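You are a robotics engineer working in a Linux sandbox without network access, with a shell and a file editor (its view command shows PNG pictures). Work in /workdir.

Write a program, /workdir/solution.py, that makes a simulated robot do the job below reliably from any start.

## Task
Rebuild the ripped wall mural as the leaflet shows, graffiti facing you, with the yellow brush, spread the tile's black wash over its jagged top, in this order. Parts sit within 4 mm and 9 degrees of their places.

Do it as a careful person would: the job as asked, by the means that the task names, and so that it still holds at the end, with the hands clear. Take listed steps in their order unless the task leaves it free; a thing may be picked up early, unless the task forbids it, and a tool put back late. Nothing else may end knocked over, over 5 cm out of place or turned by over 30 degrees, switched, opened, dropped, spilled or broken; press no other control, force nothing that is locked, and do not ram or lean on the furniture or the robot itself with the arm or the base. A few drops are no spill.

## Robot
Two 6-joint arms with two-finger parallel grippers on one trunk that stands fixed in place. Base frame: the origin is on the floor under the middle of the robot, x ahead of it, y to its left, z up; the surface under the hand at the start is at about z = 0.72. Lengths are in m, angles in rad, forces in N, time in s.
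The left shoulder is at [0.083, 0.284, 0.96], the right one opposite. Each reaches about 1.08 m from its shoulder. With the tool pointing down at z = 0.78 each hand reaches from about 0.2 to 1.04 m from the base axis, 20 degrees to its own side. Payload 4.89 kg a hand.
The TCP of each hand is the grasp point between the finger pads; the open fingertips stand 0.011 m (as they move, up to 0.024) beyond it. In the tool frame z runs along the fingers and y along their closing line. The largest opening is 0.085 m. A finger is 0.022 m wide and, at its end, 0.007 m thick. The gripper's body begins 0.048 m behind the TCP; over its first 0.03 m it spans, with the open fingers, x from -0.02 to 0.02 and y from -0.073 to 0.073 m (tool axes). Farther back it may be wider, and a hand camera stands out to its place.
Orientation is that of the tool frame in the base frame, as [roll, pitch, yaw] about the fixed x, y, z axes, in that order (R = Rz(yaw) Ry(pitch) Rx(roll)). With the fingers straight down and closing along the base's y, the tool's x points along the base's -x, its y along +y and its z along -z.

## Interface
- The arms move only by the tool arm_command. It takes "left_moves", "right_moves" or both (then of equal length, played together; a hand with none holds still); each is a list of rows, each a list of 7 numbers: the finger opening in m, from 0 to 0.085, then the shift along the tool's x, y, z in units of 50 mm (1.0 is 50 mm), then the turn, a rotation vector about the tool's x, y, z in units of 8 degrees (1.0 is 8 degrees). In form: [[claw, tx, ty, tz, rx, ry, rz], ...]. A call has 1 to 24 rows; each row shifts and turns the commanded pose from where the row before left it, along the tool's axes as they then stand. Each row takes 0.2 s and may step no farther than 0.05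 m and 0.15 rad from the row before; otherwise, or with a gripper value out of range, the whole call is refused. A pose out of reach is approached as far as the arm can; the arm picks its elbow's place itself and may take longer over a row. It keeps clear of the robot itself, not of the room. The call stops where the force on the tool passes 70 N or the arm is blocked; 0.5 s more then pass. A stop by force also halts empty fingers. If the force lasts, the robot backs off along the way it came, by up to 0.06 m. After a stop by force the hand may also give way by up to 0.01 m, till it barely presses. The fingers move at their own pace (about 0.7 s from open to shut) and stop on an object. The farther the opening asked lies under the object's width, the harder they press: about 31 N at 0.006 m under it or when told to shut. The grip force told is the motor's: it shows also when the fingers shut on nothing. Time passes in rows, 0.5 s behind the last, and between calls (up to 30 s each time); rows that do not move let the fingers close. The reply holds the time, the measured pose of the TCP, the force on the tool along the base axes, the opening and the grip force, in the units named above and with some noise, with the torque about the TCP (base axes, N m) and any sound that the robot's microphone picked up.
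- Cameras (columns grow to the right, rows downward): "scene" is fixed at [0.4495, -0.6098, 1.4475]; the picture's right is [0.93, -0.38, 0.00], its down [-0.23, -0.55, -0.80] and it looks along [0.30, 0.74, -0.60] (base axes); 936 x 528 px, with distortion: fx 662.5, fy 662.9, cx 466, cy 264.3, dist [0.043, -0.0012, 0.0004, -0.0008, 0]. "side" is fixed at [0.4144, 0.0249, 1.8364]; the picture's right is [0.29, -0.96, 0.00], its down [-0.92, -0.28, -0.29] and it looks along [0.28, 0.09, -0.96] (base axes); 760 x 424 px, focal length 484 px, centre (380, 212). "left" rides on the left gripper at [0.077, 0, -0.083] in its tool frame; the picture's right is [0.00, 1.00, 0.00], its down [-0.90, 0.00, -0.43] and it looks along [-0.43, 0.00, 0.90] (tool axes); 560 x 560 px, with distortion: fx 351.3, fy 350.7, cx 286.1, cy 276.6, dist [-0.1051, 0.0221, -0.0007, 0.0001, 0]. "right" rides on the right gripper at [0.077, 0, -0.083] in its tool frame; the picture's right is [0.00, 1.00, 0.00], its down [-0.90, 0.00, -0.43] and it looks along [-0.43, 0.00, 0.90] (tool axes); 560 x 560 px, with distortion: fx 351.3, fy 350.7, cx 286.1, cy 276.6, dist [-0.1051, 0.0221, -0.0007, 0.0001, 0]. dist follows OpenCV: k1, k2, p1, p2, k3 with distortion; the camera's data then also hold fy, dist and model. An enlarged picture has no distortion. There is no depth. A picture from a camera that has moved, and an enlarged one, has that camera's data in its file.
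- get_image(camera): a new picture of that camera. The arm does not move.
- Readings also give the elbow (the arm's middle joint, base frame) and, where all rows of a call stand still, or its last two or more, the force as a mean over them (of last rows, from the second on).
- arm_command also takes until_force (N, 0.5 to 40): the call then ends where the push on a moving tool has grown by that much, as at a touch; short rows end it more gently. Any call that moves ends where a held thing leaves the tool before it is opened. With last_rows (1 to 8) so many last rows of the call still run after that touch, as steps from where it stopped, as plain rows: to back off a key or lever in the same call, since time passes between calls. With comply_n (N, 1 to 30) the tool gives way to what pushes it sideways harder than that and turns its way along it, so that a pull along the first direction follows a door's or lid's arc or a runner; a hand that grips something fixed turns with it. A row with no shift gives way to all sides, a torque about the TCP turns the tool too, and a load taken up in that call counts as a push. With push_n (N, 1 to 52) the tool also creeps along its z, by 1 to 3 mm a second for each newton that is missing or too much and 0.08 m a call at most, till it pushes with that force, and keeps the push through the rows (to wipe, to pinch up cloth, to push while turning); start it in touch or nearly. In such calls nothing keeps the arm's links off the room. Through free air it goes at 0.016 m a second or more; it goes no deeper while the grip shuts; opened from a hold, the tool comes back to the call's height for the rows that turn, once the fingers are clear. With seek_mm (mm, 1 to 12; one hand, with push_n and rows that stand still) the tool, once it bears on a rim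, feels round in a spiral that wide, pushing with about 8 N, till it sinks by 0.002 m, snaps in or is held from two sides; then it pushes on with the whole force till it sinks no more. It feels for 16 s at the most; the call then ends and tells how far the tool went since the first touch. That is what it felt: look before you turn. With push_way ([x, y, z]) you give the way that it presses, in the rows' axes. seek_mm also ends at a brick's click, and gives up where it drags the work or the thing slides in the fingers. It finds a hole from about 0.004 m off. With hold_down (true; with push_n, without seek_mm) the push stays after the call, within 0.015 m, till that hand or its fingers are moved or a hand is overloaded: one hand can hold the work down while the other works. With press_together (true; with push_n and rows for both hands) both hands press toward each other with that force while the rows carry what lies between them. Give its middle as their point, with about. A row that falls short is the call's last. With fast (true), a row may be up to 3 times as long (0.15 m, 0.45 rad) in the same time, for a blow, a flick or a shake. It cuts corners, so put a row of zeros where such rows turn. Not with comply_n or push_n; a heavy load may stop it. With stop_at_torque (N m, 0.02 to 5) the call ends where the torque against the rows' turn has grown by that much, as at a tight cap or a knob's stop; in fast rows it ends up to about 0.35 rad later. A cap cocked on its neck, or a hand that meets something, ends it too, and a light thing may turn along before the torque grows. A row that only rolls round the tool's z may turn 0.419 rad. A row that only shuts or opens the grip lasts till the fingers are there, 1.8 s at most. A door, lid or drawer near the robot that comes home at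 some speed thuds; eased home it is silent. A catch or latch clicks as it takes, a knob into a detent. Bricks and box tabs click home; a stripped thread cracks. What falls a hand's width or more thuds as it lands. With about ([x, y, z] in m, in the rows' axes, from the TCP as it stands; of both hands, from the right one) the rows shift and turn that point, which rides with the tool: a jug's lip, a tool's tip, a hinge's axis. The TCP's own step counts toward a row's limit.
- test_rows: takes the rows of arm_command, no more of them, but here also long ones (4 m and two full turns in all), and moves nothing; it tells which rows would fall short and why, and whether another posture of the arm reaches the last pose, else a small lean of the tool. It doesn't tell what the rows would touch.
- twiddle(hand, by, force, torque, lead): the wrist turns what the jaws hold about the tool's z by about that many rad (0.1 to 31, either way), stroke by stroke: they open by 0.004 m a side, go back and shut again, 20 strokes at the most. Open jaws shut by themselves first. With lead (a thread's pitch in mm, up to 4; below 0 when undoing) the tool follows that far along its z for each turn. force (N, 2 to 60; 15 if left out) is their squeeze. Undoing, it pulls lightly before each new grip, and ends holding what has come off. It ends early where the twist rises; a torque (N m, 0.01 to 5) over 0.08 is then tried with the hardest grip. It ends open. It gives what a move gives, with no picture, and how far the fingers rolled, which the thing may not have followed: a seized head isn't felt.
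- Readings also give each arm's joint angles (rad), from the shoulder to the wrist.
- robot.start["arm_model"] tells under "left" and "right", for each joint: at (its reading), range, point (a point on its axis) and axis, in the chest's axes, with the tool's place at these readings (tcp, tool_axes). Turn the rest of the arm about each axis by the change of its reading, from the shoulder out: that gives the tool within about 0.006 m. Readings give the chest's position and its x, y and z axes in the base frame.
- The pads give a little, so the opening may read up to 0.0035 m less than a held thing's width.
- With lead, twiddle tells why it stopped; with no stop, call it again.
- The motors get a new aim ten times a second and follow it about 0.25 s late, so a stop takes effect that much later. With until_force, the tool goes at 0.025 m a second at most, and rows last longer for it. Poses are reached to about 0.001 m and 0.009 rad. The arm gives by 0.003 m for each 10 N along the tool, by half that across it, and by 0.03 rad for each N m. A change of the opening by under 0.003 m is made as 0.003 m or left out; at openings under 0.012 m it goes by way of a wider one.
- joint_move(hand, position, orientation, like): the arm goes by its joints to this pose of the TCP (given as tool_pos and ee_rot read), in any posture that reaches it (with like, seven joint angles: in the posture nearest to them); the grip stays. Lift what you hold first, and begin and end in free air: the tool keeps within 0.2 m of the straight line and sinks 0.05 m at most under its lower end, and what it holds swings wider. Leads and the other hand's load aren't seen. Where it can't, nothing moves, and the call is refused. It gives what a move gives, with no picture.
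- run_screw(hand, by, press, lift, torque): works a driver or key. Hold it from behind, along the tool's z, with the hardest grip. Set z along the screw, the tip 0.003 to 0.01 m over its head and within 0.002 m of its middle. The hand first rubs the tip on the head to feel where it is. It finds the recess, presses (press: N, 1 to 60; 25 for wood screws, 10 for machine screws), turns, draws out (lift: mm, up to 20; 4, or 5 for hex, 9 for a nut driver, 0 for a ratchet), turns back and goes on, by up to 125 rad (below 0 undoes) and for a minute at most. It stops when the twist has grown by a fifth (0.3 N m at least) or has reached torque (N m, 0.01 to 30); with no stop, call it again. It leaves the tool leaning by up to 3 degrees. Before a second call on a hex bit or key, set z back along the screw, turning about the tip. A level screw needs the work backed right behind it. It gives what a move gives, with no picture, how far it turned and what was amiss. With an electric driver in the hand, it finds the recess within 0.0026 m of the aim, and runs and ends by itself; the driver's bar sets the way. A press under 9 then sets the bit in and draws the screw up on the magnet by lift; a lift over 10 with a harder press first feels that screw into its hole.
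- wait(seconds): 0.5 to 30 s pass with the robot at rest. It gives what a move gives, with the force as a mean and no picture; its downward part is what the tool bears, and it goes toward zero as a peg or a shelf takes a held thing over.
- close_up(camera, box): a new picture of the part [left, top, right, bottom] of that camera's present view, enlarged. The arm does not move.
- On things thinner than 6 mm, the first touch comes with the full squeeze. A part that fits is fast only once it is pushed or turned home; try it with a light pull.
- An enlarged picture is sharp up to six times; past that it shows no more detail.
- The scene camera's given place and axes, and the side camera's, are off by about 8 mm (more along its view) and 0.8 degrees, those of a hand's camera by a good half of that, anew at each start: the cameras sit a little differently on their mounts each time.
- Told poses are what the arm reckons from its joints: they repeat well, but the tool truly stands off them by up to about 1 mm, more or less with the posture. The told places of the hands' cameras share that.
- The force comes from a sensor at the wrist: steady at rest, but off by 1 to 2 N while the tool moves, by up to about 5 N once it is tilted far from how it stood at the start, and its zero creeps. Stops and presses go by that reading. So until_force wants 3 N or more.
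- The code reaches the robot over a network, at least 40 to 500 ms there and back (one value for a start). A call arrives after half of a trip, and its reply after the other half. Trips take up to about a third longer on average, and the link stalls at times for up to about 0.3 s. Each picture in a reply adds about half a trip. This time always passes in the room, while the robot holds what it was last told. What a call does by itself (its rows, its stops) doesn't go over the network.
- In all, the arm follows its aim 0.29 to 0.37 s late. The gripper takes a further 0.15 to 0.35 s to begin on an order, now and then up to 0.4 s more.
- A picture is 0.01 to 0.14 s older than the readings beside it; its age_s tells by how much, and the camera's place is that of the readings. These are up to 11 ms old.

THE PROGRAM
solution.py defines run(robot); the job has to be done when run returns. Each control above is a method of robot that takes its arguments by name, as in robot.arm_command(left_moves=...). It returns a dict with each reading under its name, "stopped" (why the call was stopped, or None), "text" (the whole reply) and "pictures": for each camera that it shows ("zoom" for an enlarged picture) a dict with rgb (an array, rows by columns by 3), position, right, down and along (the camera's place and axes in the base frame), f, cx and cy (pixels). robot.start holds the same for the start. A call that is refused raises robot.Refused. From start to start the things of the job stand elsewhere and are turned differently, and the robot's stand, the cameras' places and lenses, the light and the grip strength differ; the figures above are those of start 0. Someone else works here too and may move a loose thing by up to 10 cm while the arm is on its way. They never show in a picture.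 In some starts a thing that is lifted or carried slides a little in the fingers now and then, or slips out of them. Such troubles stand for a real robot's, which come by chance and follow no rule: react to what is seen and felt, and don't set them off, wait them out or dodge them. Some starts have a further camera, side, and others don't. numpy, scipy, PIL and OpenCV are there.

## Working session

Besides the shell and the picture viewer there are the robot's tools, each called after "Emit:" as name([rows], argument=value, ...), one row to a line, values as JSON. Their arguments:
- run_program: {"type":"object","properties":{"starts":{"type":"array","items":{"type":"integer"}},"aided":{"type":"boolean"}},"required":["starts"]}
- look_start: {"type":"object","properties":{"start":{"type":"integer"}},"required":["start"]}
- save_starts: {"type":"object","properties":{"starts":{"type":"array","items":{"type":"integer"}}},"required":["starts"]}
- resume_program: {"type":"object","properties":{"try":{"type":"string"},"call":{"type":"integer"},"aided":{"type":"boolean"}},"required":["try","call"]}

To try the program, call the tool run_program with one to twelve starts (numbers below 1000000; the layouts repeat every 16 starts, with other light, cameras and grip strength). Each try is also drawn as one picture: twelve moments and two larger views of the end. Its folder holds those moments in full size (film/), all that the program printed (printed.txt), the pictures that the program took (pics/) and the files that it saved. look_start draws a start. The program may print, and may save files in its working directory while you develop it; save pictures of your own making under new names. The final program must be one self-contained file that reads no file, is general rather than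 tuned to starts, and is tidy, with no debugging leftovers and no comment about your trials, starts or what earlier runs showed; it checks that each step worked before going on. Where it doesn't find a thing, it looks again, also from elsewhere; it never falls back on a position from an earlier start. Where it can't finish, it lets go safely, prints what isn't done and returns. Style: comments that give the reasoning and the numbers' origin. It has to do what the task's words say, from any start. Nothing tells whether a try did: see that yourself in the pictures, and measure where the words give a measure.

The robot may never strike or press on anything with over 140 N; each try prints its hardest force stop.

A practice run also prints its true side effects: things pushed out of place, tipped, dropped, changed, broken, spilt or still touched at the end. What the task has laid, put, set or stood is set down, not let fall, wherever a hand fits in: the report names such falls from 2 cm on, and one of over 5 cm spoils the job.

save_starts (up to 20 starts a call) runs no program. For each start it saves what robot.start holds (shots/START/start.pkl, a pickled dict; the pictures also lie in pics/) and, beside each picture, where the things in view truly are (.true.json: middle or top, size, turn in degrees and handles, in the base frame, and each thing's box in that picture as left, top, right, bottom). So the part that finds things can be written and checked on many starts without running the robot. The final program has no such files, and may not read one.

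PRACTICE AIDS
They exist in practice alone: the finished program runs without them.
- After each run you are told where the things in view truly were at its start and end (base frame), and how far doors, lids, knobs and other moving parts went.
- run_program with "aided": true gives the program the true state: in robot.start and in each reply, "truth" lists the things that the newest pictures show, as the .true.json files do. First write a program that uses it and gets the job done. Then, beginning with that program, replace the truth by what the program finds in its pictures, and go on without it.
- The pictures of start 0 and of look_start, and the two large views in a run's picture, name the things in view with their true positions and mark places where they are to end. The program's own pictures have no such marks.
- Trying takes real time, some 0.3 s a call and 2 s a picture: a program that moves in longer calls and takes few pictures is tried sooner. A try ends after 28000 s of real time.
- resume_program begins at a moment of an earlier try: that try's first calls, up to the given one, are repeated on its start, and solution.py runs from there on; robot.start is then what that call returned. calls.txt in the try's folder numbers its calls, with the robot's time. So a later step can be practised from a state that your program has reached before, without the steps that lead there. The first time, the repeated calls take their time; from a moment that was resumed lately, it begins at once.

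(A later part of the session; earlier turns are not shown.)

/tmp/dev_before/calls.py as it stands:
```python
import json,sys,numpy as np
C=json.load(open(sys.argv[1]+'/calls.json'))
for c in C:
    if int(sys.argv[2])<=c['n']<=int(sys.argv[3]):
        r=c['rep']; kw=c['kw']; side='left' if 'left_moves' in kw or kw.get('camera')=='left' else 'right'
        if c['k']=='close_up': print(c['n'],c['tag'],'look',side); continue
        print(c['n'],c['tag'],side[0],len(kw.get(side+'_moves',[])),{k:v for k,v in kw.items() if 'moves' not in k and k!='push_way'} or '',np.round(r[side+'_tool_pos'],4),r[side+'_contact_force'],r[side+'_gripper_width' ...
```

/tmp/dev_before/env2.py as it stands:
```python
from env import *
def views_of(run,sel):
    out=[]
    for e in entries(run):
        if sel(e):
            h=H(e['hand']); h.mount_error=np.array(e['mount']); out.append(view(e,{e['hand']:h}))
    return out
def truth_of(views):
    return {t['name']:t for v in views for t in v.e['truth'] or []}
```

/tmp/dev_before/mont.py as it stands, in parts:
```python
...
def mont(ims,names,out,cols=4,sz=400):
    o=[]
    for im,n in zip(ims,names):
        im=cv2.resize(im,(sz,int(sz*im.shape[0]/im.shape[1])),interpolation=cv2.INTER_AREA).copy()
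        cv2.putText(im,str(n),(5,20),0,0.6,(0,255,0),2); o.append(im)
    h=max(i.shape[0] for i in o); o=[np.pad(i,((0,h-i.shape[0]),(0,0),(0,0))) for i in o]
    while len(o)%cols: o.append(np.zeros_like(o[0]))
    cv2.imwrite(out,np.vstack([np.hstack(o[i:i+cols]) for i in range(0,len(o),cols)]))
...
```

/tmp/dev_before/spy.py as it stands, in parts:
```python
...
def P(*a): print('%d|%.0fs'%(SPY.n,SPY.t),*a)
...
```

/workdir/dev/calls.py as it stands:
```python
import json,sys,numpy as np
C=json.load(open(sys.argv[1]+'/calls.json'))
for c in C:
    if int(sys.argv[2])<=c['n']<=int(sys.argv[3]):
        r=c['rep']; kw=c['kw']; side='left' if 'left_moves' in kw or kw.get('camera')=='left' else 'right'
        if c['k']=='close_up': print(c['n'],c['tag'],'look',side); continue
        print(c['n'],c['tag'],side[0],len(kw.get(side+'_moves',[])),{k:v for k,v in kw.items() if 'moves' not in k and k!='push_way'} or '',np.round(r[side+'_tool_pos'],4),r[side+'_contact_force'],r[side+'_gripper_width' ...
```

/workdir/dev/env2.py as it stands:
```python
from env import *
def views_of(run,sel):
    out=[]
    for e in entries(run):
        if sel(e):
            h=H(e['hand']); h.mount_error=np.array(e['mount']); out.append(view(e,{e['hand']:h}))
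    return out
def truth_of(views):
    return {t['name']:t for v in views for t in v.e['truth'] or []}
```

Emit:
run_program(starts=[18,19,20,21,24,27,28,29,30,31])

```text
start 18: the program ran to its end; ended at 792 s after 336 calls; force stops 0; side effects: none; picture: runs/029_start18/film.png
truly, at the start (base frame, m): blue wall piece middle [0.925, -0.197, 0.743], turned -94.0 degrees; green wall piece middle [0.785, 0.238, 0.744], turned -111.0 degrees; red wall piece middle [0.623, 0.145, 0.741], turned -174.0 degrees; purple wall piece middle [0.876, 0.182, 0.741], turned -147.0 degrees; yellow wall piece middle [0.89, 0.352, 0.741], turned 37.0 degrees; small wall piece middle [0.922, 0.076, 0.736], turned -65.0 degrees; jagged wall top middle [0.66, 0.28, 0.748], turned -128.0 degrees; yellow brush middle [0.661, -0.052, 0.744], turned -53.0 degrees; brush rest middle [0.655, -0.044, 0.732], turned -53.0 degrees; wash tile middle [0.65, -0.25, 0.724], turned -87.0 degrees
truly, at the end (base frame, m): blue wall piece middle [0.82, 0.061, 0.763], turned -90.0 degrees; green wall piece middle [0.82, -0.02, 0.764], turned -90.0 degrees; red wall piece middle [0.821, 0.084, 0.799], turned -90.0 degrees; purple wall piece middle [0.819, -0.042, 0.799], turned -90.0 degrees; yellow wall piece middle [0.82, 0.021, 0.799], turned -90.0 degrees; small wall piece middle [0.82, -0.041, 0.836], turned -89.0 degrees; jagged wall top middle [0.82, 0.039, 0.848], turned 89.0 degrees; yellow brush middle [0.663, -0.053, 0.744], turned -54.0 degrees; mould plate middle [0.71, -0.48, 0.75], turned -90.0 degrees; mould plate middle [0.71, -0.524, 0.75], turned -90.0 degrees; mould plate middle [0.71, -0.436, 0.75], turned -90.0 degrees; mould plate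 middle [0.71, -0.568, 0.75], turned -90.0 degrees
28|65s cal True [0.82   0.0211] -89.98 [[1.7, -1.8, 3.1], [3.5, -1.3, -4.3]] 25 cpu 1
59|129s survey 31 cpu 17 183 blueNone greenNone redNone purpleNone yellowNone smallNone jaggedNone tileNone brushNone
81|177s blue r c2.6 lean10 hover None n8 mount n7 | h 1 None
101|220s green r c1.6 lean40 hover None n5 mount n8 | h 1 None
122|263s red l c0.0 lean-0 hover None n7 mount n7 | h 1 None
141|300s purple l c0.0 lean-0 hover None n5 mount n7 | h 0 None
163|343s yellow l c0.0 lean-0 hover None n7 mount n8 | h 1 None
183|380s small l c2.4 lean10 hover None n6 mount n7 | h 0 None
203|416s jagged l c0.0 lean-0 hover None n6 mount n7 | h 1 None
tip [60.1 62.1] 219|450s cover None
tip [58.9 63.5] tip [60.2 61.4] 268|599s cover 0.985
tip [58.7 63. ] tip [59.9 61.3] tip [59.4 61.5] 323|763s cover 0.998
332|782s brush None off home [3.3 0.2 0. ]
The mural is rebuilt and its top is washed.
336|792s end

start 19: the program ran to its end; ended at 1039 s after 420 calls; force stops 0; side effects: none; picture: runs/029_start19/film.png
truly, at the start (base frame, m): blue wall piece middle [0.816, -0.197, 0.743], turned -131.0 degrees; green wall piece middle [0.8, 0.314, 0.744], turned -82.0 degrees; red wall piece middle [0.929, -0.202, 0.741], turned 154.0 degrees; purple wall piece middle [0.925, 0.088, 0.741], turned -142.0 degrees; yellow wall piece middle [0.769, 0.465, 0.741], turned -18.0 degrees; small wall piece middle [0.727, -0.042, 0.736], turned 161.0 degrees; jagged wall top middle [0.671, 0.357, 0.748], turned -64.0 degrees; yellow brush middle [0.625, 0.045, 0.744], turned -83.0 degrees; wash tile middle [0.65, -0.2, 0.724], turned -87.0 degrees; mould plate middle [0.71, -0.342, 0.75], turned -90.0 degrees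; brush rest middle [0.624, 0.054, 0.732], turned -83.0 degrees; mould plate middle [0.71, -0.386, 0.75], turned -90.0 degrees
truly, at the end (base frame, m): blue wall piece middle [0.819, 0.11, 0.763], turned -90.0 degrees; green wall piece middle [0.82, 0.029, 0.764], turned -90.0 degrees; red wall piece middle [0.819, 0.133, 0.799], turned -90.0 degrees; purple wall piece middle [0.819, 0.007, 0.799], turned -90.0 degrees; yellow wall piece middle [0.82, 0.07, 0.799], turned -90.0 degrees; small wall piece middle [0.819, 0.009, 0.836], turned -90.0 degrees; jagged wall top middle [0.82, 0.089, 0.848], turned 90.0 degrees; yellow brush middle [0.624, 0.044, 0.744], turned -83.0 degrees; mould plate middle [0.71, -0.518, 0.75], turned -90.0 degrees; mould plate middle [0.71, -0.474, 0.75], turned -90.0 degrees; mould plate middle [0.71, -0.43, 0.75], turned -90.0 degrees
28|70s cal True [0.8189 0.07  ] -89.88 [[1.3, 2.9, 0.1], [3.6, -2.8, 6.6]] 25 cpu 1
62|146s survey 34 cpu 17 170 blueNone greenNone redNone purpleNone yellowNone smallNone jaggedNone tileNone brushNone
84|200s blue r c3.2 lean10 hover None n8 mount n7 | h 1 None
the green piece is not where it was seen; looking again
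  lg 5 0.86 None
  lg 5 0.91 None
144|321s SEARCH green piece [0.799 0.313] 20 cpu 17 None
144|321s survey 51 cpu 27 167 green?None redNone purpleNone yellowNone smallNone jaggedNone tileNone brushNone
144|321s green l c1.9 lean20 FERRY [0.77 0.31] w34
187|416s green r c1.6 lean40 hover None n10 mount n9 | h 0 None
208|467s red r c0.7 lean20 hover None n6 mount n8 | h 0 None
232|523s purple l c0.3 lean10 hover None n10 mount n7 | h 0 None
254|568s yellow l c0.0 lean-0 hover None n7 mount n8 | h 0 None
273|607s small l c0.6 lean-0 hover None n5 mount n7 | h -1 None
293|648s jagged l c0.0 lean-0 hover None n5 mount n8 | h 1 None
tip [60.6 63.9] 309|684s cover None
tip [60.7 63.3] tip [60.7 62.7] 356|839s cover 0.992
tip [60.5 62.6] tip [59.7 63.3] tip [60.  62.1] 409|1010s cover 1.0
418|1031s brush None off home [ 2.2 -0.4  0. ]
The mural is rebuilt and its top is washed.
420|1039s end

start 20: the program ran to its end; ended at 887 s after 354 calls; force stops 0; side effects: none; picture: runs/029_start20/film.png
truly, at the start (base frame, m): blue wall piece middle [0.914, -0.064, 0.743], turned 96.0 degrees; green wall piece middle [0.777, 0.207, 0.744], turned -76.0 degrees; red wall piece middle [0.817, -0.175, 0.741], turned 60.0 degrees; purple wall piece middle [0.863, 0.202, 0.741], turned -110.0 degrees; yellow wall piece middle [0.613, 0.165, 0.741], turned -66.0 degrees; small wall piece middle [0.919, -0.201, 0.736], turned 180.0 degrees; jagged wall top middle [0.735, 0.376, 0.748], turned 48.0 degrees; yellow brush middle [0.66, -0.079, 0.744], turned -120.0 degrees; wash tile middle [0.65, -0.25, 0.724], turned -87.0 degrees; brush rest middle [0.664, -0.071, 0.732], turned -120.0 degrees
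truly, at the end (base frame, m): blue wall piece middle [0.82, 0.06, 0.763], turned -90.0 degrees; green wall piece middle [0.819, -0.02, 0.764], turned -90.0 degrees; red wall piece middle [0.82, 0.084, 0.799], turned -90.0 degrees; purple wall piece middle [0.819, -0.042, 0.799], turned -90.0 degrees; yellow wall piece middle [0.82, 0.02, 0.799], turned -90.0 degrees; small wall piece middle [0.82, -0.041, 0.836], turned -90.0 degrees; jagged wall top middle [0.82, 0.039, 0.848], turned 89.0 degrees; yellow brush middle [0.66, -0.081, 0.744], turned -120.0 degrees; mould plate middle [0.71, -0.48, 0.75], turned -90.0 degrees; mould plate middle [0.71, -0.524, 0.75], turned -90.0 degrees; mould plate middle [0.71, -0.436, 0.75], turned -90.0 degrees; mould plate middle [0.71, -0.568, 0.75], turned -90.0 degrees
28|69s cal True [0.8194 0.0203] -90.06 [[-2.9, -2.2, -0.6], [-0.8, 4.1, 8.1]] 25 cpu 1
64|157s survey 36 cpu 17 184 blueNone greenNone redNone purpleNone yellowNone smallNone jaggedNone tileNone brushNone
64|157s blue r c0.3 lean10 FERRY [ 0.74 -0.18] w34
103|241s blue l c1.6 lean40 hover None n7 mount n7 | h 2 None
126|293s green r c1.8 lean20 hover None n8 mount n8 | h 0 None
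146|336s red r c0.3 lean10 hover None n5 mount n8 | h 0 None
166|379s purple l c0.0 lean-0 hover None n6 mount n7 | h 0 None
185|416s yellow l c0.0 lean-0 hover None n5 mount n7 | h 1 None
207|461s small r c0.6 lean-0 hover None n8 mount n7 | h 0 None
228|506s jagged l c0.0 lean-0 hover None n7 mount n7 | h 1 None
tip [60.9 63.3] 244|541s cover None
tip [61.3 62. ] tip [61.5 61.8] 291|693s cover 0.975
tip [61.  62.2] tip [60.7 62.2] tip [60.4 62.8] 344|862s cover 0.992
353|882s brush None off home [3.2 1.9 0. ]
The mural is rebuilt and its top is washed.
354|887s end

start 21: the program ran to its end; ended at 888 s after 355 calls; force stops 0; side effects: none; picture: runs/029_start21/film.png
truly, at the start (base frame, m): blue wall piece middle [0.742, -0.183, 0.743], turned 80.0 degrees; green wall piece middle [0.669, 0.186, 0.744], turned -88.0 degrees; red wall piece middle [0.837, -0.183, 0.741], turned -97.0 degrees; purple wall piece middle [0.734, 0.054, 0.741], turned -162.0 degrees; yellow wall piece middle [0.861, 0.406, 0.741], turned 139.0 degrees; small wall piece middle [0.896, -0.179, 0.736], turned -13.0 degrees; jagged wall top middle [0.898, 0.178, 0.748], turned -83.0 degrees; yellow brush middle [0.624, 0.01, 0.744], turned -115.0 degrees; wash tile middle [0.65, -0.25, 0.724], turned -87.0 degrees; brush rest middle [0.628, 0.019, 0.732], turned -115.0 degrees; mould plate middle [0.71, -0.392, 0.75], turned -90.0 degrees
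truly, at the end (base frame, m): blue wall piece middle [0.82, 0.06, 0.763], turned -90.0 degrees; green wall piece middle [0.819, -0.021, 0.764], turned -90.0 degrees; red wall piece middle [0.82, 0.083, 0.799], turned -90.0 degrees; purple wall piece middle [0.82, -0.043, 0.799], turned -90.0 degrees; yellow wall piece middle [0.821, 0.02, 0.799], turned -90.0 degrees; small wall piece middle [0.82, -0.041, 0.836], turned -90.0 degrees; jagged wall top middle [0.82, 0.039, 0.848], turned 89.0 degrees; yellow brush middle [0.622, 0.011, 0.744], turned -115.0 degrees; mould plate middle [0.71, -0.48, 0.75], turned -90.0 degrees; mould plate middle [0.71, -0.524, 0.75], turned -90.0 degrees; mould plate middle [0.71, -0.436, 0.75], turned -90.0 degrees; mould plate middle [0.71, -0.568, 0.75], turned -90.0 degrees
28|69s cal True [0.8201 0.0203] -89.84 [[-1.7, -0.4, -6.9], [0.1, 1.9, -9.8]] 25 cpu 1
63|154s survey 35 cpu 18 274 blueNone greenNone redNone purpleNone yellowNone smallNone jaggedNone tileNone brushNone
84|205s blue l c2.6 lean10 hover None n6 mount n8 | h 1 None
105|255s green r c1.6 lean40 hover None n6 mount n8 | h 1 None
124|292s red r c2.3 lean10 hover None n5 mount n7 | h 1 None
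146|339s purple l c0.0 lean-0 hover None n8 mount n7 | h 1 None
169|388s yellow l c0.0 lean-0 hover None n7 mount n9 | h 0 None
190|432s small r c0.6 lean-0 hover None n7 mount n7 | h 1 None
214|482s jagged l c0.0 lean-0 hover None n8 mount n8 | h 0 None
tip [61.  62.5] 232|520s cover None
tip [60.5 62.9] tip [60.5 62.5] 283|679s cover 0.992
tip [60.6 62. ] tip [60.9 61.4] tip [61.6 60.2] 342|858s cover 0.998
353|881s brush None off home [ 0.9 -1.4  0. ]
The mural is rebuilt and its top is washed.
355|888s end

start 24: the program ran to its end; ended at 907 s after 331 calls; force stops 0; side effects: none; picture: runs/029_start24/film.png
truly, at the start (base frame, m): blue wall piece middle [0.896, -0.243, 0.743], turned -122.0 degrees; green wall piece middle [0.777, 0.261, 0.744], turned -81.0 degrees; red wall piece middle [0.795, -0.112, 0.741], turned -135.0 degrees; purple wall piece middle [0.643, 0.238, 0.741], turned -173.0 degrees; yellow wall piece middle [0.851, 0.419, 0.741], turned -48.0 degrees; small wall piece middle [0.745, -0.251, 0.736], turned 126.0 degrees; jagged wall top middle [0.847, 0.251, 0.748], turned -104.0 degrees; yellow brush middle [0.714, 0.094, 0.744], turned -76.0 degrees; wash tile middle [0.65, -0.2, 0.724], turned -87.0 degrees; mould plate middle [0.71, -0.342, 0.75], turned -90.0 degrees; mould plate middle [0.71, -0.386, 0.75], turned -90.0 degrees; mould plate middle [0.71, -0.43, 0.75], turned -90.0 degrees; plate holder middle [0.71, -0.43, 0.727], turned -90.0 degrees; mould plate middle [0.71, -0.474, 0.75], turned -90.0 degrees; mould side middle [0.826, -0.43, 0.756], turned -90.0 degrees; mould plate middle [0.71, -0.518, 0.75], turned -90.0 degrees
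truly, at the end (base frame, m): blue wall piece middle [0.819, 0.11, 0.763], turned -90.0 degrees; green wall piece middle [0.82, 0.03, 0.764], turned -90.0 degrees; red wall piece middle [0.82, 0.133, 0.799], turned -90.0 degrees; purple wall piece middle [0.82, 0.007, 0.799], turned -90.0 degrees; yellow wall piece middle [0.82, 0.07, 0.799], turned -90.0 degrees; small wall piece middle [0.819, 0.009, 0.836], turned -90.0 degrees; jagged wall top middle [0.82, 0.089, 0.848], turned 90.0 degrees; yellow brush middle [0.716, 0.093, 0.744], turned -76.0 degrees; mould plate middle [0.71, -0.518, 0.75], turned -90.0 degrees; mould plate middle [0.71, -0.474, 0.75], turned -90.0 degrees; mould plate middle [0.71, -0.43, 0.75], turned -90.0 degrees
28|74s cal True [0.8188 0.0698] -89.85 [[0.9, -0.4, -1.4], [-0.4, -0.2, 3.7]] 25 cpu 1
57|145s survey 29 cpu 16 191 blueNone greenNone redNone purpleNone yellowNone smallNone jaggedNone tileNone brushNone
79|204s blue r c3.2 lean10 hover None n8 mount n7 | h 1 None
100|256s green l c2.5 lean-0 hover None n6 mount n8 | h 0 None
119|297s red l c0.0 lean-0 hover None n5 mount n7 | h 0 None
138|342s purple l c0.0 lean-0 hover None n5 mount n7 | h 0 None
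159|390s yellow l c0.0 lean-0 hover None n7 mount n7 | h 0 None
183|446s small r c0.6 lean-0 hover None n9 mount n8 | h 0 None
205|497s jagged l c0.0 lean-0 hover None n7 mount n8 | h 0 None
tip [59.7 63.6] 221|537s cover None
tip [60.4 61.7] tip [59.1 62.7] 268|699s cover 0.996
tip [59.1 62.2] tip [58.9 61.6] tip [58.9 61.9] 321|878s cover 1.0
330|900s brush None off home [1.5 1.3 0. ]
The mural is rebuilt and its top is washed.
331|907s end

start 27: the program ran to its end; ended at 1031 s after 365 calls; force stops 0; side effects: none; picture: runs/029_start27/film.png
truly, at the start (base frame, m): blue wall piece middle [0.839, -0.18, 0.743], turned -156.0 degrees; green wall piece middle [0.668, 0.194, 0.744], turned -113.0 degrees; red wall piece middle [0.657, -0.146, 0.741], turned -112.0 degrees; purple wall piece middle [0.607, -0.011, 0.741], turned 47.0 degrees; yellow wall piece middle [0.808, 0.203, 0.741], turned -24.0 degrees; small wall piece middle [0.816, -0.296, 0.736], turned -73.0 degrees; jagged wall top middle [0.689, 0.371, 0.748], turned -177.0 degrees; yellow brush middle [0.678, 0.009, 0.744], turned -99.0 degrees; wash tile middle [0.65, -0.25, 0.724], turned -87.0 degrees; brush rest middle [0.68, 0.019, 0.732], turned -99.0 degrees; mould plate middle [0.71, -0.392, 0.75], turned -90.0 degrees
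truly, at the end (base frame, m): blue wall piece middle [0.82, 0.06, 0.763], turned -90.0 degrees; green wall piece middle [0.819, -0.02, 0.764], turned -90.0 degrees; red wall piece middle [0.82, 0.084, 0.799], turned -90.0 degrees; purple wall piece middle [0.819, -0.042, 0.799], turned -90.0 degrees; yellow wall piece middle [0.82, 0.02, 0.799], turned -90.0 degrees; small wall piece middle [0.82, -0.041, 0.836], turned -90.0 degrees; jagged wall top middle [0.82, 0.039, 0.848], turned 90.0 degrees; yellow brush middle [0.678, 0.007, 0.744], turned -99.0 degrees; mould plate middle [0.71, -0.48, 0.75], turned -90.0 degrees; mould plate middle [0.71, -0.524, 0.75], turned -90.0 degrees; mould plate middle [0.71, -0.436, 0.75], turned -90.0 degrees; mould plate middle [0.71, -0.568, 0.75], turned -90.0 degrees
28|79s cal True [0.819 0.02 ] -89.92 [[-0.1, 0.6, 7.4], [-0.4, -1.0, -6.5]] 25 cpu 1
59|159s survey 31 cpu 17 184 blueNone greenNone redNone purpleNone yellowNone smallNone jaggedNone tileNone brushNone
82|221s blue r c2.6 lean10 hover None n9 mount n7 | h 1 None
the green piece is not where it was seen; looking again
110|296s survey 25 cpu 19 166 greenNone redNone purpleNone yellowNone smallNone jaggedNone tileNone brushNone
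133|355s green r c1.7 lean30 hover None n8 mount n8 | h 0 None
155|409s red l c0.0 lean-0 hover None n8 mount n7 | h 0 None
175|459s purple l c0.6 lean-0 hover None n5 mount n8 | h 0 None
194|504s yellow l c0.0 lean-0 hover None n5 mount n7 | h 0 None
217|557s small r c0.6 lean-0 hover None n9 mount n7 | h 0 None
238|607s jagged l c0.0 lean-0 hover None n7 mount n7 | h 0 None
tip [59.9 63.6] 254|647s cover None
tip [60.5 62.7] tip [60.2 62.8] 301|815s cover 0.992
tip [60.3 62. ] tip [60.  62.3] tip [59.8 62.1] 354|1000s cover 1.0
363|1024s brush None off home [3.3 0.3 0. ]
The mural is rebuilt and its top is washed.
365|1031s end

start 28: the program ran to its end; ended at 945 s after 381 calls; force stops 0; side effects: none; picture: runs/029_start28/film.png
truly, at the start (base frame, m): blue wall piece middle [0.925, -0.117, 0.743], turned 96.0 degrees; green wall piece middle [0.808, 0.314, 0.744], turned -109.0 degrees; red wall piece middle [0.854, -0.254, 0.741], turned 14.0 degrees; purple wall piece middle [0.982, 0.301, 0.741], turned 174.0 degrees; yellow wall piece middle [0.652, 0.305, 0.741], turned -162.0 degrees; small wall piece middle [0.746, -0.024, 0.736], turned -34.0 degrees; jagged wall top middle [0.628, 0.198, 0.748], turned -138.0 degrees; yellow brush middle [0.665, 0.003, 0.744], turned -81.0 degrees; mould plate middle [0.71, -0.342, 0.75], turned -90.0 degrees; mould plate middle [0.71, -0.386, 0.75], turned -90.0 degrees; mould plate middle [0.71, -0.43, 0.75], turned -90.0 degrees; wash tile middle [0.65, -0.2, 0.724], turned -87.0 degrees; mould plate middle [0.71, -0.474, 0.75], turned -90.0 degrees; plate holder middle [0.71, -0.43, 0.727], turned -90.0 degrees; mould side middle [0.826, -0.43, 0.756], turned -90.0 degrees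; mould plate middle [0.71, -0.518, 0.75], turned -90.0 degrees
truly, at the end (base frame, m): blue wall piece middle [0.82, 0.11, 0.763], turned -90.0 degrees; green wall piece middle [0.82, 0.03, 0.764], turned -90.0 degrees; red wall piece middle [0.82, 0.133, 0.799], turned -90.0 degrees; purple wall piece middle [0.819, 0.007, 0.799], turned -90.0 degrees; yellow wall piece middle [0.82, 0.07, 0.799], turned -90.0 degrees; small wall piece middle [0.82, 0.008, 0.836], turned -90.0 degrees; jagged wall top middle [0.82, 0.09, 0.848], turned 90.0 degrees; yellow brush middle [0.663, 0.001, 0.744], turned -81.0 degrees; mould plate middle [0.71, -0.518, 0.75], turned -90.0 degrees; mould plate middle [0.71, -0.474, 0.75], turned -90.0 degrees; mould plate middle [0.71, -0.43, 0.75], turned -90.0 degrees
28|68s cal True [0.8191 0.0699] -89.78 [[2.1, -2.8, 0.1], [1.0, -0.8, -2.5]] 25 cpu 1
68|164s survey 40 cpu 17 178 blueNone greenNone redNone purpleNone yellowNone smallNone jaggedNone tileNone brushNone
68|164s blue r c0.3 lean10 FERRY [ 0.77 -0.13] w34
111|260s blue l c1.8 lean20 hover None n7 mount n7 | h 1 None
138|320s green r c1.6 lean40 hover None n10 mount n9 | h 1 None
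162|369s red r c0.7 lean20 hover None n7 mount n10 | h 1 None
186|421s purple l c0.7 lean-10 hover None n9 mount n8 | h 0 None
207|467s yellow l c1.1 lean-0 hover None n6 mount n7 | h 0 None
227|510s small l c4.9 lean40 hover None n6 mount n7 | h -1 None
246|547s jagged l c0.0 lean-0 hover None n5 mount n7 | h 1 None
tip [58.8 65.5] 263|584s cover None
tip [60.1 63.8] tip [59.  64.5] 312|739s cover 0.996
tip [60.2 62.7] tip [58.4 64.8] tip [58.2 64.5] 370|916s cover 1.0
379|938s brush None off home [ 3.3 -1.7  0. ]
The mural is rebuilt and its top is washed.
381|944s end

start 29: the program ran to its end; ended at 1035 s after 398 calls; force stops 0; side effects: none; picture: runs/029_start29/film.png
truly, at the start (base frame, m): blue wall piece middle [0.86, -0.188, 0.743], turned -60.0 degrees; green wall piece middle [0.736, 0.241, 0.744], turned -74.0 degrees; red wall piece middle [0.858, 0.014, 0.741], turned 51.0 degrees; purple wall piece middle [0.834, 0.308, 0.741], turned 8.0 degrees; yellow wall piece middle [0.992, 0.395, 0.741], turned 12.0 degrees; small wall piece middle [0.783, -0.206, 0.736], turned -10.0 degrees; jagged wall top middle [0.624, 0.259, 0.748], turned -46.0 degrees; yellow brush middle [0.624, 0.051, 0.744], turned -99.0 degrees; wash tile middle [0.6, -0.25, 0.724], turned -87.0 degrees; mould plate middle [0.66, -0.392, 0.75], turned -90.0 degrees; brush rest middle [0.625, 0.061, 0.732], turned -99.0 degrees; mould plate middle [0.66, -0.436, 0.75], turned -90.0 degrees; mould plate middle [0.66, -0.48, 0.75], turned -90.0 degrees; mould side middle [0.776, -0.48, 0.756], turned -90.0 degrees; plate holder middle [0.66, -0.48, 0.727], turned -90.0 degrees; mould side middle [0.824, -0.48, 0.756], turned 90.0 degrees
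truly, at the end (base frame, m): blue wall piece middle [0.769, 0.06, 0.763], turned -90.0 degrees; green wall piece middle [0.769, -0.02, 0.764], turned -90.0 degrees; red wall piece middle [0.77, 0.084, 0.799], turned -90.0 degrees; purple wall piece middle [0.77, -0.042, 0.799], turned -90.0 degrees; yellow wall piece middle [0.769, 0.02, 0.799], turned -90.0 degrees; small wall piece middle [0.769, -0.041, 0.836], turned -89.0 degrees; jagged wall top middle [0.77, 0.04, 0.848], turned 89.0 degrees; yellow brush middle [0.625, 0.049, 0.744], turned -99.0 degrees; mould plate middle [0.66, -0.48, 0.75], turned -90.0 degrees; mould plate middle [0.66, -0.524, 0.75], turned -90.0 degrees; mould plate middle [0.66, -0.436, 0.75], turned -90.0 degrees; mould plate middle [0.66, -0.568, 0.75], turned -90.0 degrees; mould plate middle [0.66, -0.392, 0.75], turned -90.0 degrees; plate holder middle [0.66, -0.48, 0.727], turned -90.0 degrees
28|73s cal True [0.7689 0.0199] -90.01 [[-1.6, 2.8, 6.0], [-2.7, 0.6, -4.4]] 25 cpu 1
66|170s survey 38 cpu 18 203 blueNone greenNone redNone purpleNone yellowNone smallNone jaggedNone tileNone brushNone
85|217s blue l c1.7 lean30 hover None n5 mount n7 | h 1 None
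108|274s green r c1.7 lean30 hover None n8 mount n8 | h 0 None
137|340s red l c0.7 lean-0 hover None n9 mount n13 | h 0 None
163|398s purple l c0.0 lean-0 hover None n6 mount n13 | h 0 None
183|445s yellow l c0.7 lean-10 hover None n5 mount n8 | h 0 None
the small piece is not where it was seen; looking again
222|525s survey 27 cpu 8 254 smallNone jaggedNone tileNone brushNone
243|570s small r c0.6 lean-0 hover None n7 mount n7 | h -1 None
265|622s jagged l c0.0 lean-0 hover None n7 mount n8 | h 1 None
tip [59.2 63.5] 282|662s cover None
tip [59.9 62. ] tip [59.9 61.2] 332|828s cover 1.0
tip [58.3 62.2] tip [59.3 59.7] tip [58.8 59.6] 387|1008s cover 0.994
396|1029s brush None off home [2.4 1.6 0. ]
The mural is rebuilt and its top is washed.
398|1035s end

start 30: the program ran to its end; ended at 1207 s after 462 calls; force stops 0; side effects: none; picture: runs/029_start30/film.png
truly, at the start (base frame, m): blue wall piece middle [0.926, 0.098, 0.743], turned -94.0 degrees; green wall piece middle [0.699, 0.369, 0.744], turned -82.0 degrees; red wall piece middle [0.6, 0.158, 0.741], turned -140.0 degrees; purple wall piece middle [0.915, 0.391, 0.741], turned -1.0 degrees; yellow wall piece middle [0.986, 0.51, 0.741], turned -75.0 degrees; small wall piece middle [0.792, 0.014, 0.736], turned 19.0 degrees; jagged wall top middle [0.942, 0.287, 0.748], turned 89.0 degrees; yellow brush middle [0.702, 0.165, 0.744], turned -61.0 degrees; wash tile middle [0.65, -0.05, 0.724], turned -87.0 degrees; mould plate middle [0.71, -0.192, 0.75], turned -90.0 degrees; mould plate middle [0.71, -0.236, 0.75], turned -90.0 degrees; mould plate middle [0.71, -0.28, 0.75], turned -90.0 degrees; plate holder middle [0.71, -0.28, 0.727], turned -90.0 degrees; mould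 plate middle [0.71, -0.324, 0.75], turned -90.0 degrees
truly, at the end (base frame, m): blue wall piece middle [0.819, 0.26, 0.763], turned -90.0 degrees; green wall piece middle [0.82, 0.179, 0.764], turned -90.0 degrees; red wall piece middle [0.82, 0.283, 0.799], turned -90.0 degrees; purple wall piece middle [0.819, 0.157, 0.799], turned -90.0 degrees; yellow wall piece middle [0.82, 0.22, 0.799], turned -90.0 degrees; small wall piece middle [0.82, 0.158, 0.836], turned -90.0 degrees; jagged wall top middle [0.82, 0.239, 0.848], turned 90.0 degrees; yellow brush middle [0.7, 0.165, 0.744], turned -61.0 degrees
29|84s cal True [0.8189 0.219 ] -90.1 [[0.4, -7.9, 3.4], [0.5, -0.9, 3.7]] 26 cpu 1
62|165s survey 33 cpu 17 178 blueNone greenNone redNone purpleNone yellowNone smallNone jaggedNone tileNone brushNone
86|225s blue l c1.6 lean40 hover None n7 mount n10 | h 1 None
116|300s green l c1.6 lean40 hover None n6 mount n17 | h 1 None
135|342s red l c0.0 lean-0 hover None n5 mount n7 | h 0 None
155|388s purple l c1.8 lean-0 hover None n6 mount n7 | h 0 None
   STOP 169 ['build:yellow'] stopped in row 5 (left hand): the held thing left the tool; the commanded pose is now the measured one
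the yellow piece is not in the fingers any more; looking again
195|470s survey 24 cpu 9 178 yellowNone smallNone jaggedNone tileNone brushNone
195|470s yellow l c0.0 lean-0 FERRY [0.77 0.5 ] w34
   STOP 226 ['build:yellow'] stopped in row 5 (left hand): the held thing left the tool; the commanded pose is now the measured one
the yellow piece is not in the fingers any more; looking again
254|595s survey 26 cpu 18 175 yellowNone smallNone jaggedNone tileNone brushNone
279|665s yellow l c0.0 lean-0 hover None n7 mount n11 | h 1 None
307|726s small l c0.6 lean-0 hover None n7 mount n14 | h 0 None
328|771s jagged l c0.0 lean-0 hover None n7 mount n7 | h 1 None
tip [60.  63.3] 346|815s cover None
tip [58.4 64.2] tip [57.7 62.1] 396|987s cover 0.973
tip [57.1 62.6] tip [57.1 62.8] tip [56.7 60.7] 452|1178s cover 0.992
461|1201s brush None off home [-0.3 -1.3  0. ]
The mural is rebuilt and its top is washed.
462|1207s end

start 31: the program ran to its end; ended at 861 s after 351 calls; force stops 0; side effects: none; picture: runs/029_start31/film.png
truly, at the start (base frame, m): blue wall piece middle [0.873, -0.088, 0.743], turned 35.0 degrees; green wall piece middle [0.809, 0.356, 0.744], turned -114.0 degrees; red wall piece middle [0.778, -0.181, 0.741], turned -131.0 degrees; purple wall piece middle [1.033, 0.316, 0.741], turned -42.0 degrees; yellow wall piece middle [0.696, 0.168, 0.741], turned -84.0 degrees; small wall piece middle [0.78, -0.088, 0.736], turned 74.0 degrees; jagged wall top middle [0.663, 0.275, 0.748], turned 23.0 degrees; yellow brush middle [0.629, 0.08, 0.744], turned -93.0 degrees; wash tile middle [0.65, -0.15, 0.724], turned -87.0 degrees; brush rest middle [0.63, 0.09, 0.732], turned -93.0 degrees; mould plate middle [0.71, -0.292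, 0.75], turned -90.0 degrees; mould plate middle [0.71, -0.336, 0.75], turned -90.0 degrees
truly, at the end (base frame, m): blue wall piece middle [0.821, 0.16, 0.763], turned -90.0 degrees; green wall piece middle [0.82, 0.08, 0.764], turned -90.0 degrees; red wall piece middle [0.821, 0.183, 0.799], turned -90.0 degrees; purple wall piece middle [0.82, 0.057, 0.799], turned -90.0 degrees; yellow wall piece middle [0.82, 0.12, 0.799], turned -90.0 degrees; small wall piece middle [0.82, 0.059, 0.836], turned -90.0 degrees; jagged wall top middle [0.82, 0.139, 0.848], turned 89.0 degrees; yellow brush middle [0.631, 0.078, 0.744], turned -93.0 degrees; mould plate middle [0.71, -0.468, 0.75], turned -90.0 degrees; mould plate middle [0.71, -0.424, 0.75], turned -90.0 degrees
28|68s cal True [0.8206 0.1211] -90.25 [[-0.8, 1.4, -0.0], [-6.0, -3.9, -1.6]] 25 cpu 1
65|148s survey 37 cpu 18 171 blueNone greenNone redNone purpleNone yellowNone smallNone jaggedNone tileNone brushNone
90|210s blue l c1.6 lean40 hover None n7 mount n11 | h 3 None
111|257s green l c1.8 lean20 hover None n6 mount n8 | h 2 None
138|312s red r c1.0 lean30 hover None n7 mount n13 | h 0 None
160|360s purple l c0.7 lean20 hover None n8 mount n7 | h 3 None
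179|399s yellow l c0.2 lean-0 hover None n5 mount n7 | h 2 None
200|441s small l c0.6 lean-0 hover None n6 mount n8 | h 1 None
225|489s jagged l c0.0 lean-0 hover None n5 mount n13 | h 3 None
tip [59.  65.3] 241|523s cover None
tip [59.6 64.6] tip [58.1 66.3] 288|672s cover 1.0
tip [59.5 64.7] tip [58.4 65.4] tip [59.  64.8] 341|837s cover 1.0
350|857s brush None off home [3.5 1.9 0. ]
The mural is rebuilt and its top is washed.
351|861s end
```

View /workdir/runs/029_start30/film.png

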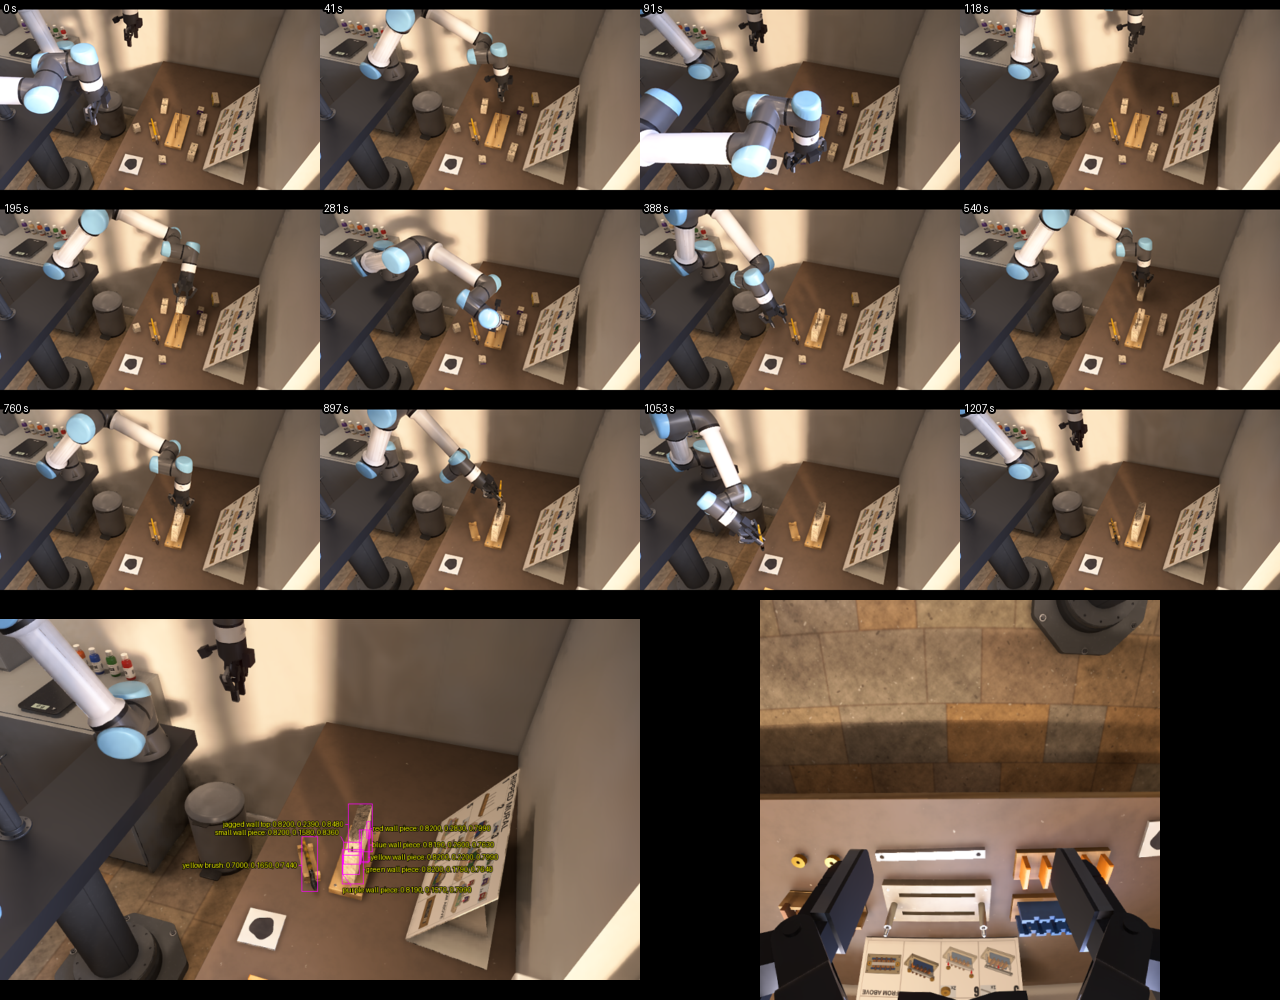

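```bash
cd /workdir && python3 dev/calls.py runs/029_start30 160 172; python3 dev/calls.py runs/029_start30 196 230; cat dev/t_cov2.py; python3 dev/t_cov2.py 029_start18 029_start19 029_start20 029_start21 029_start24 029_start27 029_start28 029_start29 029_start30 029_start31
```

```text
160 build:yellow close_in:yellow look left
161 build:yellow close_in:yellow l 1  [0.9837 0.5154 0.8121] [-0.7, 0.1, -0.8] 0.0515 0.1 
162 build:yellow close_in:yellow r 0 {'seconds': 1} [ 0.4191 -0.4992  1.0802] [-0.1, -0.1, 0.0] 0.085 0.0 
163 build:yellow close_in:yellow l 11 {'until_force': 6} [0.9858 0.5138 0.7583] [-0.2, -0.2, -1.0] 0.0515 0.1 
164 build:yellow close_in:yellow look left
165 build:yellow l 1  [0.9857 0.5138 0.7584] [-0.3, -0.2, -0.9] 0.0367 0.0 
166 build:yellow l 1  [0.9857 0.5139 0.7584] [-0.5, -0.2, -1.1] 0.0339 1.3 
167 build:yellow l 1  [0.9857 0.5139 0.7584] [-0.6, 0.4, -0.9] 0.0339 12.0 
168 build:yellow l 1  [0.9856 0.5139 0.7623] [-0.5, -0.2, -1.6] 0.0339 11.9 
169 build:yellow l 5  [0.9845 0.5137 0.8285] [-0.6, 0.1, -1.4] 0.0312 0.0 stopped in row 5 (left hand): the held thing left the tool; 
170 build:yellow l 1  [0.9844 0.5136 0.8284] [-0.7, -0.2, -1.4] 0.0312 0.0 
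171 retreat l 9  [0.9435 0.5083 0.9997] [-0.7, 0.0, -1.5] 0.0312 0.1 
172 survey l 16  [0.42   0.4165 1.0788] [-0.2, 0.5, -0.4] 0.0312 0.1 
196 build:yellow close_in:yellow l 24  [0.9879 0.5025 0.8297] [-0.1, 1.0, -0.3] 0.0519 0.0 
197 build:yellow close_in:yellow r 0 {'seconds': 1} [ 0.419  -0.4991  1.079 ] [0.0, 0.1, 0.2] 0.085 0.2 
198 build:yellow close_in:yellow l 1  [0.9878 0.5026 0.8298] [0.2, 1.1, -0.4] 0.0519 0.1 
199 build:yellow close_in:yellow r 0 {'seconds': 1} [ 0.419  -0.4991  1.079 ] [0.0, -0.2, -0.2] 0.085 0.2 
200 build:yellow close_in:yellow look left
201 build:yellow close_in:yellow l 1  [0.9894 0.505  0.8126] [0.2, 0.8, -0.4] 0.0519 0.1 
202 build:yellow close_in:yellow r 0 {'seconds': 1} [ 0.4189 -0.4992  1.079 ] [0.1, 0.0, 0.0] 0.085 0.1 
203 build:yellow close_in:yellow l 11 {'until_force': 6} [0.9893 0.5034 0.7601] [0.1, 1.0, -0.6] 0.0519 0.0 
204 build:yellow close_in:yellow look left
205 build:yellow l 1  [0.9893 0.5034 0.7603] [0.2, 0.8, -0.5] 0.0371 0.1 
206 build:yellow l 1  [0.9893 0.5034 0.7605] [-0.2, 0.7, 0.0] 0.0343 0.7 
207 build:yellow l 1  [0.9892 0.5034 0.7605] [0.0, 0.4, -0.6] 0.0339 12.6 
208 build:yellow l 1  [0.9892 0.5033 0.7644] [0.0, 0.5, -0.8] 0.0339 13.8 
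209 build:yellow l 5  [0.9879 0.5029 0.8293] [0.0, 0.6, -1.3] 0.0339 12.8 
210 build:yellow set_down l 10  [0.7681 0.4995 0.83  ] [0.3, 1.2, -0.7] 0.0339 12.7 
211 build:yellow set_down l 12 {'until_force': 6} [0.768  0.4996 0.7755] [0.4, 1.0, -1.0] 0.0339 12.9 
212 build:yellow set_down l 16 {'until_force': 4} [0.7686 0.4997 0.7608] [0.4, 0.6, -0.2] 0.0339 12.6 stopped in row 12 (left hand): the force on the tool changed
213 build:yellow set_down l 1  [0.7686 0.4997 0.7608] [0.1, 0.5, -0.5] 0.0523 0.1 
214 build:yellow set_down l 5  [0.7674 0.4993 0.83  ] [0.3, 1.0, -0.8] 0.0523 0.1 
215 build:yellow view_face:yellow l 6  [0.6558 0.4317 0.8906] [0.1, 0.7, -0.5] 0.0523 0.1 
216 build:yellow view_face:yellow look left
217 build:yellow close_in:yellow l 6  [0.7705 0.4982 0.8303] [-0.2, 0.3, -0.3] 0.0523 0.0 
218 build:yellow close_in:yellow look left
219 build:yellow close_in:yellow l 1  [0.7715 0.4996 0.8137] [-0.3, 0.8, -0.6] 0.0523 0.1 
220 build:yellow close_in:yellow l 11 {'until_force': 6} [0.7717 0.4991 0.7596] [0.0, 0.9, -0.3] 0.0523 0.2 
221 build:yellow close_in:yellow look left
222 build:yellow l 1  [0.7716 0.499  0.7595] [0.0, 0.5, 0.0] 0.0371 0.0 
223 build:yellow l 1  [0.7716 0.499  0.7595] [0.1, 0.8, 0.0] 0.0343 0.1 
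224 build:yellow l 1  [0.7716 0.499  0.7596] [-0.1, 0.7, 0.2] 0.0339 9.8 
225 build:yellow l 1  [0.7719 0.4989 0.7632] [0.2, 0.5, -0.8] 0.0339 10.1 
226 build:yellow l 5  [0.7719 0.4989 0.8297] [-0.4, 0.4, -0.6] 0.03 0.0 stopped in row 5 (left hand): the held thing left the tool; 
227 build:yellow l 1  [0.7719 0.4989 0.8298] [-0.2, 0.5, -0.6] 0.03 0.1 
228 retreat l 9  [0.7713 0.4972 0.9998] [-0.2, 0.9, -0.7] 0.03 0.1 
229 survey l 21  [0.4204 0.4173 1.0768] [0.5, 0.5, -0.8] 0.03 0.1 
230 survey r 0 {'seconds': 1} [ 0.4189 -0.4992  1.079 ] [0.3, -0.1, -0.1] 0.085 0.1 
from env2 import *
TOP=PIECES[-1]
def bright(view,seat):
    xs, ys = np.arange(-54, 57, 3) * MM, np.arange(-14, 15, 2) * MM
    top = view.sample(apply(seat, grid(xs, ys, TOP.level_at(xs))))
    return top[..., 0] - np.nanmedian(view.sample(apply(seat, TOP.cells)[None])[..., 0])
for run in sys.argv[1:]:
    V=views_of(run,lambda e:'brightness' in e['tag']); seat=np.array(V[0].e['base'])@TOP.seat
    d=bright(V[0],seat)-bright(V[-1],seat); c=d>0.3
    print(run,'all %.3f'%c.mean(),'rows',(c.mean(1)*100).round().astype(int),'median %.2f'%np.median(d))
    if c.mean()<0.95:
        for r in c: print(''.join('#' if x else '.' for x in r))
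029_start18 all 0.984 rows [ 78 100 100 100 100 100 100 100 100 100 100  97 100 100 100] median 0.71
029_start19 all 0.978 rows [ 73  95 100 100 100 100 100 100 100 100 100 100 100 100 100] median 0.66
029_start20 all 0.991 rows [100  97  97 100 100 100 100 100 100 100 100 100 100 100  92] median 0.74
029_start21 all 0.987 rows [ 86  97 100 100 100 100 100 100 100 100 100 100 100 100  97] median 0.69
029_start24 all 0.978 rows [ 78  89 100 100 100 100 100 100 100 100 100 100 100 100 100] median 0.65
029_start27 all 0.977 rows [ 73  92 100 100 100 100 100 100 100 100 100 100 100 100 100] median 0.65
029_start28 all 0.984 rows [ 86  89 100 100 100 100 100 100 100 100 100 100 100 100 100] median 0.66
029_start29 all 0.971 rows [ 73  92 100  97 100  95 100 100 100 100 100 100 100 100 100] median 0.64
029_start30 all 0.941 rows [ 46  76  95 100 100 100  97 100 100 100 100  97 100 100 100] median 0.64
..............#################......
####..#.####.###################.....
##################################..#
#####################################
#####################################
#####################################
#################################.###
#####################################
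#####################################
#####################################
#####################################
.####################################
#####################################
#####################################
#####################################
029_start31 all 0.946 rows [ 46  73 100 100 100 100 100 100 100 100 100 100 100 100 100] median 0.70
............#..###.#############.....
.##......########################...#
#####################################
#####################################
#####################################
#####################################
#####################################
#####################################
#####################################
#####################################
#####################################
#####################################
#####################################
#####################################
#####################################
```

```bash
cd /workdir && cat dev/env2.py dev/mont.py; python3 - <<'E'
import json
for r in ('029_start30','029_start31','029_start24'):
    L=json.load(open(f'runs/{r}/log.json'))
    print(r,[e['n'] for e in L if 'brightness' in e['tag']])
E
ls runs/029_start30/pics | tail
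```

```text
from env import *
def views_of(run,sel):
    out=[]
    for e in entries(run):
        if sel(e):
            h=H(e['hand']); h.mount_error=np.array(e['mount']); out.append(view(e,{e['hand']:h}))
    return out
def truth_of(views):
    return {t['name']:t for v in views for t in v.e['truth'] or []}
import sys,pickle,cv2,numpy as np
def mont(ims,names,out,cols=4,sz=400):
    o=[]
    for im,n in zip(ims,names):
        im=cv2.resize(im,(sz,int(sz*im.shape[0]/im.shape[1])),interpolation=cv2.INTER_AREA).copy()
        cv2.putText(im,str(n),(5,20),0,0.6,(0,255,0),2); o.append(im)
    h=max(i.shape[0] for i in o); o=[np.pad(i,((0,h-i.shape[0]),(0,0),(0,0))) for i in o]
    while len(o)%cols: o.append(np.zeros_like(o[0]))
    cv2.imwrite(out,np.vstack([np.hstack(o[i:i+cols]) for i in range(0,len(o),cols)]))
if __name__=='__main__':
    L=pickle.load(open(sys.argv[1],'rb'))[int(sys.argv[2]):int(sys.argv[3])]
    mont([l['pic']['rgb'][...,::-1] for l in L],[l['name'] for l in L],sys.argv[4])
029_start30 [346, 396, 452]
029_start31 [241, 288, 341]
029_start24 [221, 268, 321]
487_zoom.json
487_zoom.png
488_zoom.json
488_zoom.png
506_zoom.json
506_zoom.png
513_zoom.json
513_zoom.png
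515_zoom.json
515_zoom.png
```

```bash
cd /workdir && cat > dev/t_tops.py <<'E'
from env2 import *
from mont import mont
import glob,json
ims=[];names=[]
for run in sys.argv[1:]:
    L=json.load(open(f'/workdir/runs/{run}/log.json')); P=sorted(glob.glob(f'/workdir/runs/{run}/pics/*zoom.png'))
    idx=[i for i,e in enumerate(L) if 'brightness' in e['tag']]
    for i in (idx[0],idx[-1]): ims.append(cv2.imread(P[i])); names.append(run)
mont(ims,names,'/workdir/dev/tops.png',cols=2 if len(ims)<=4 else 4,sz=700 if len(ims)<=4 else 450)
E
python3 dev/t_tops.py 029_start30 029_start31
```

```text
(no output)
```

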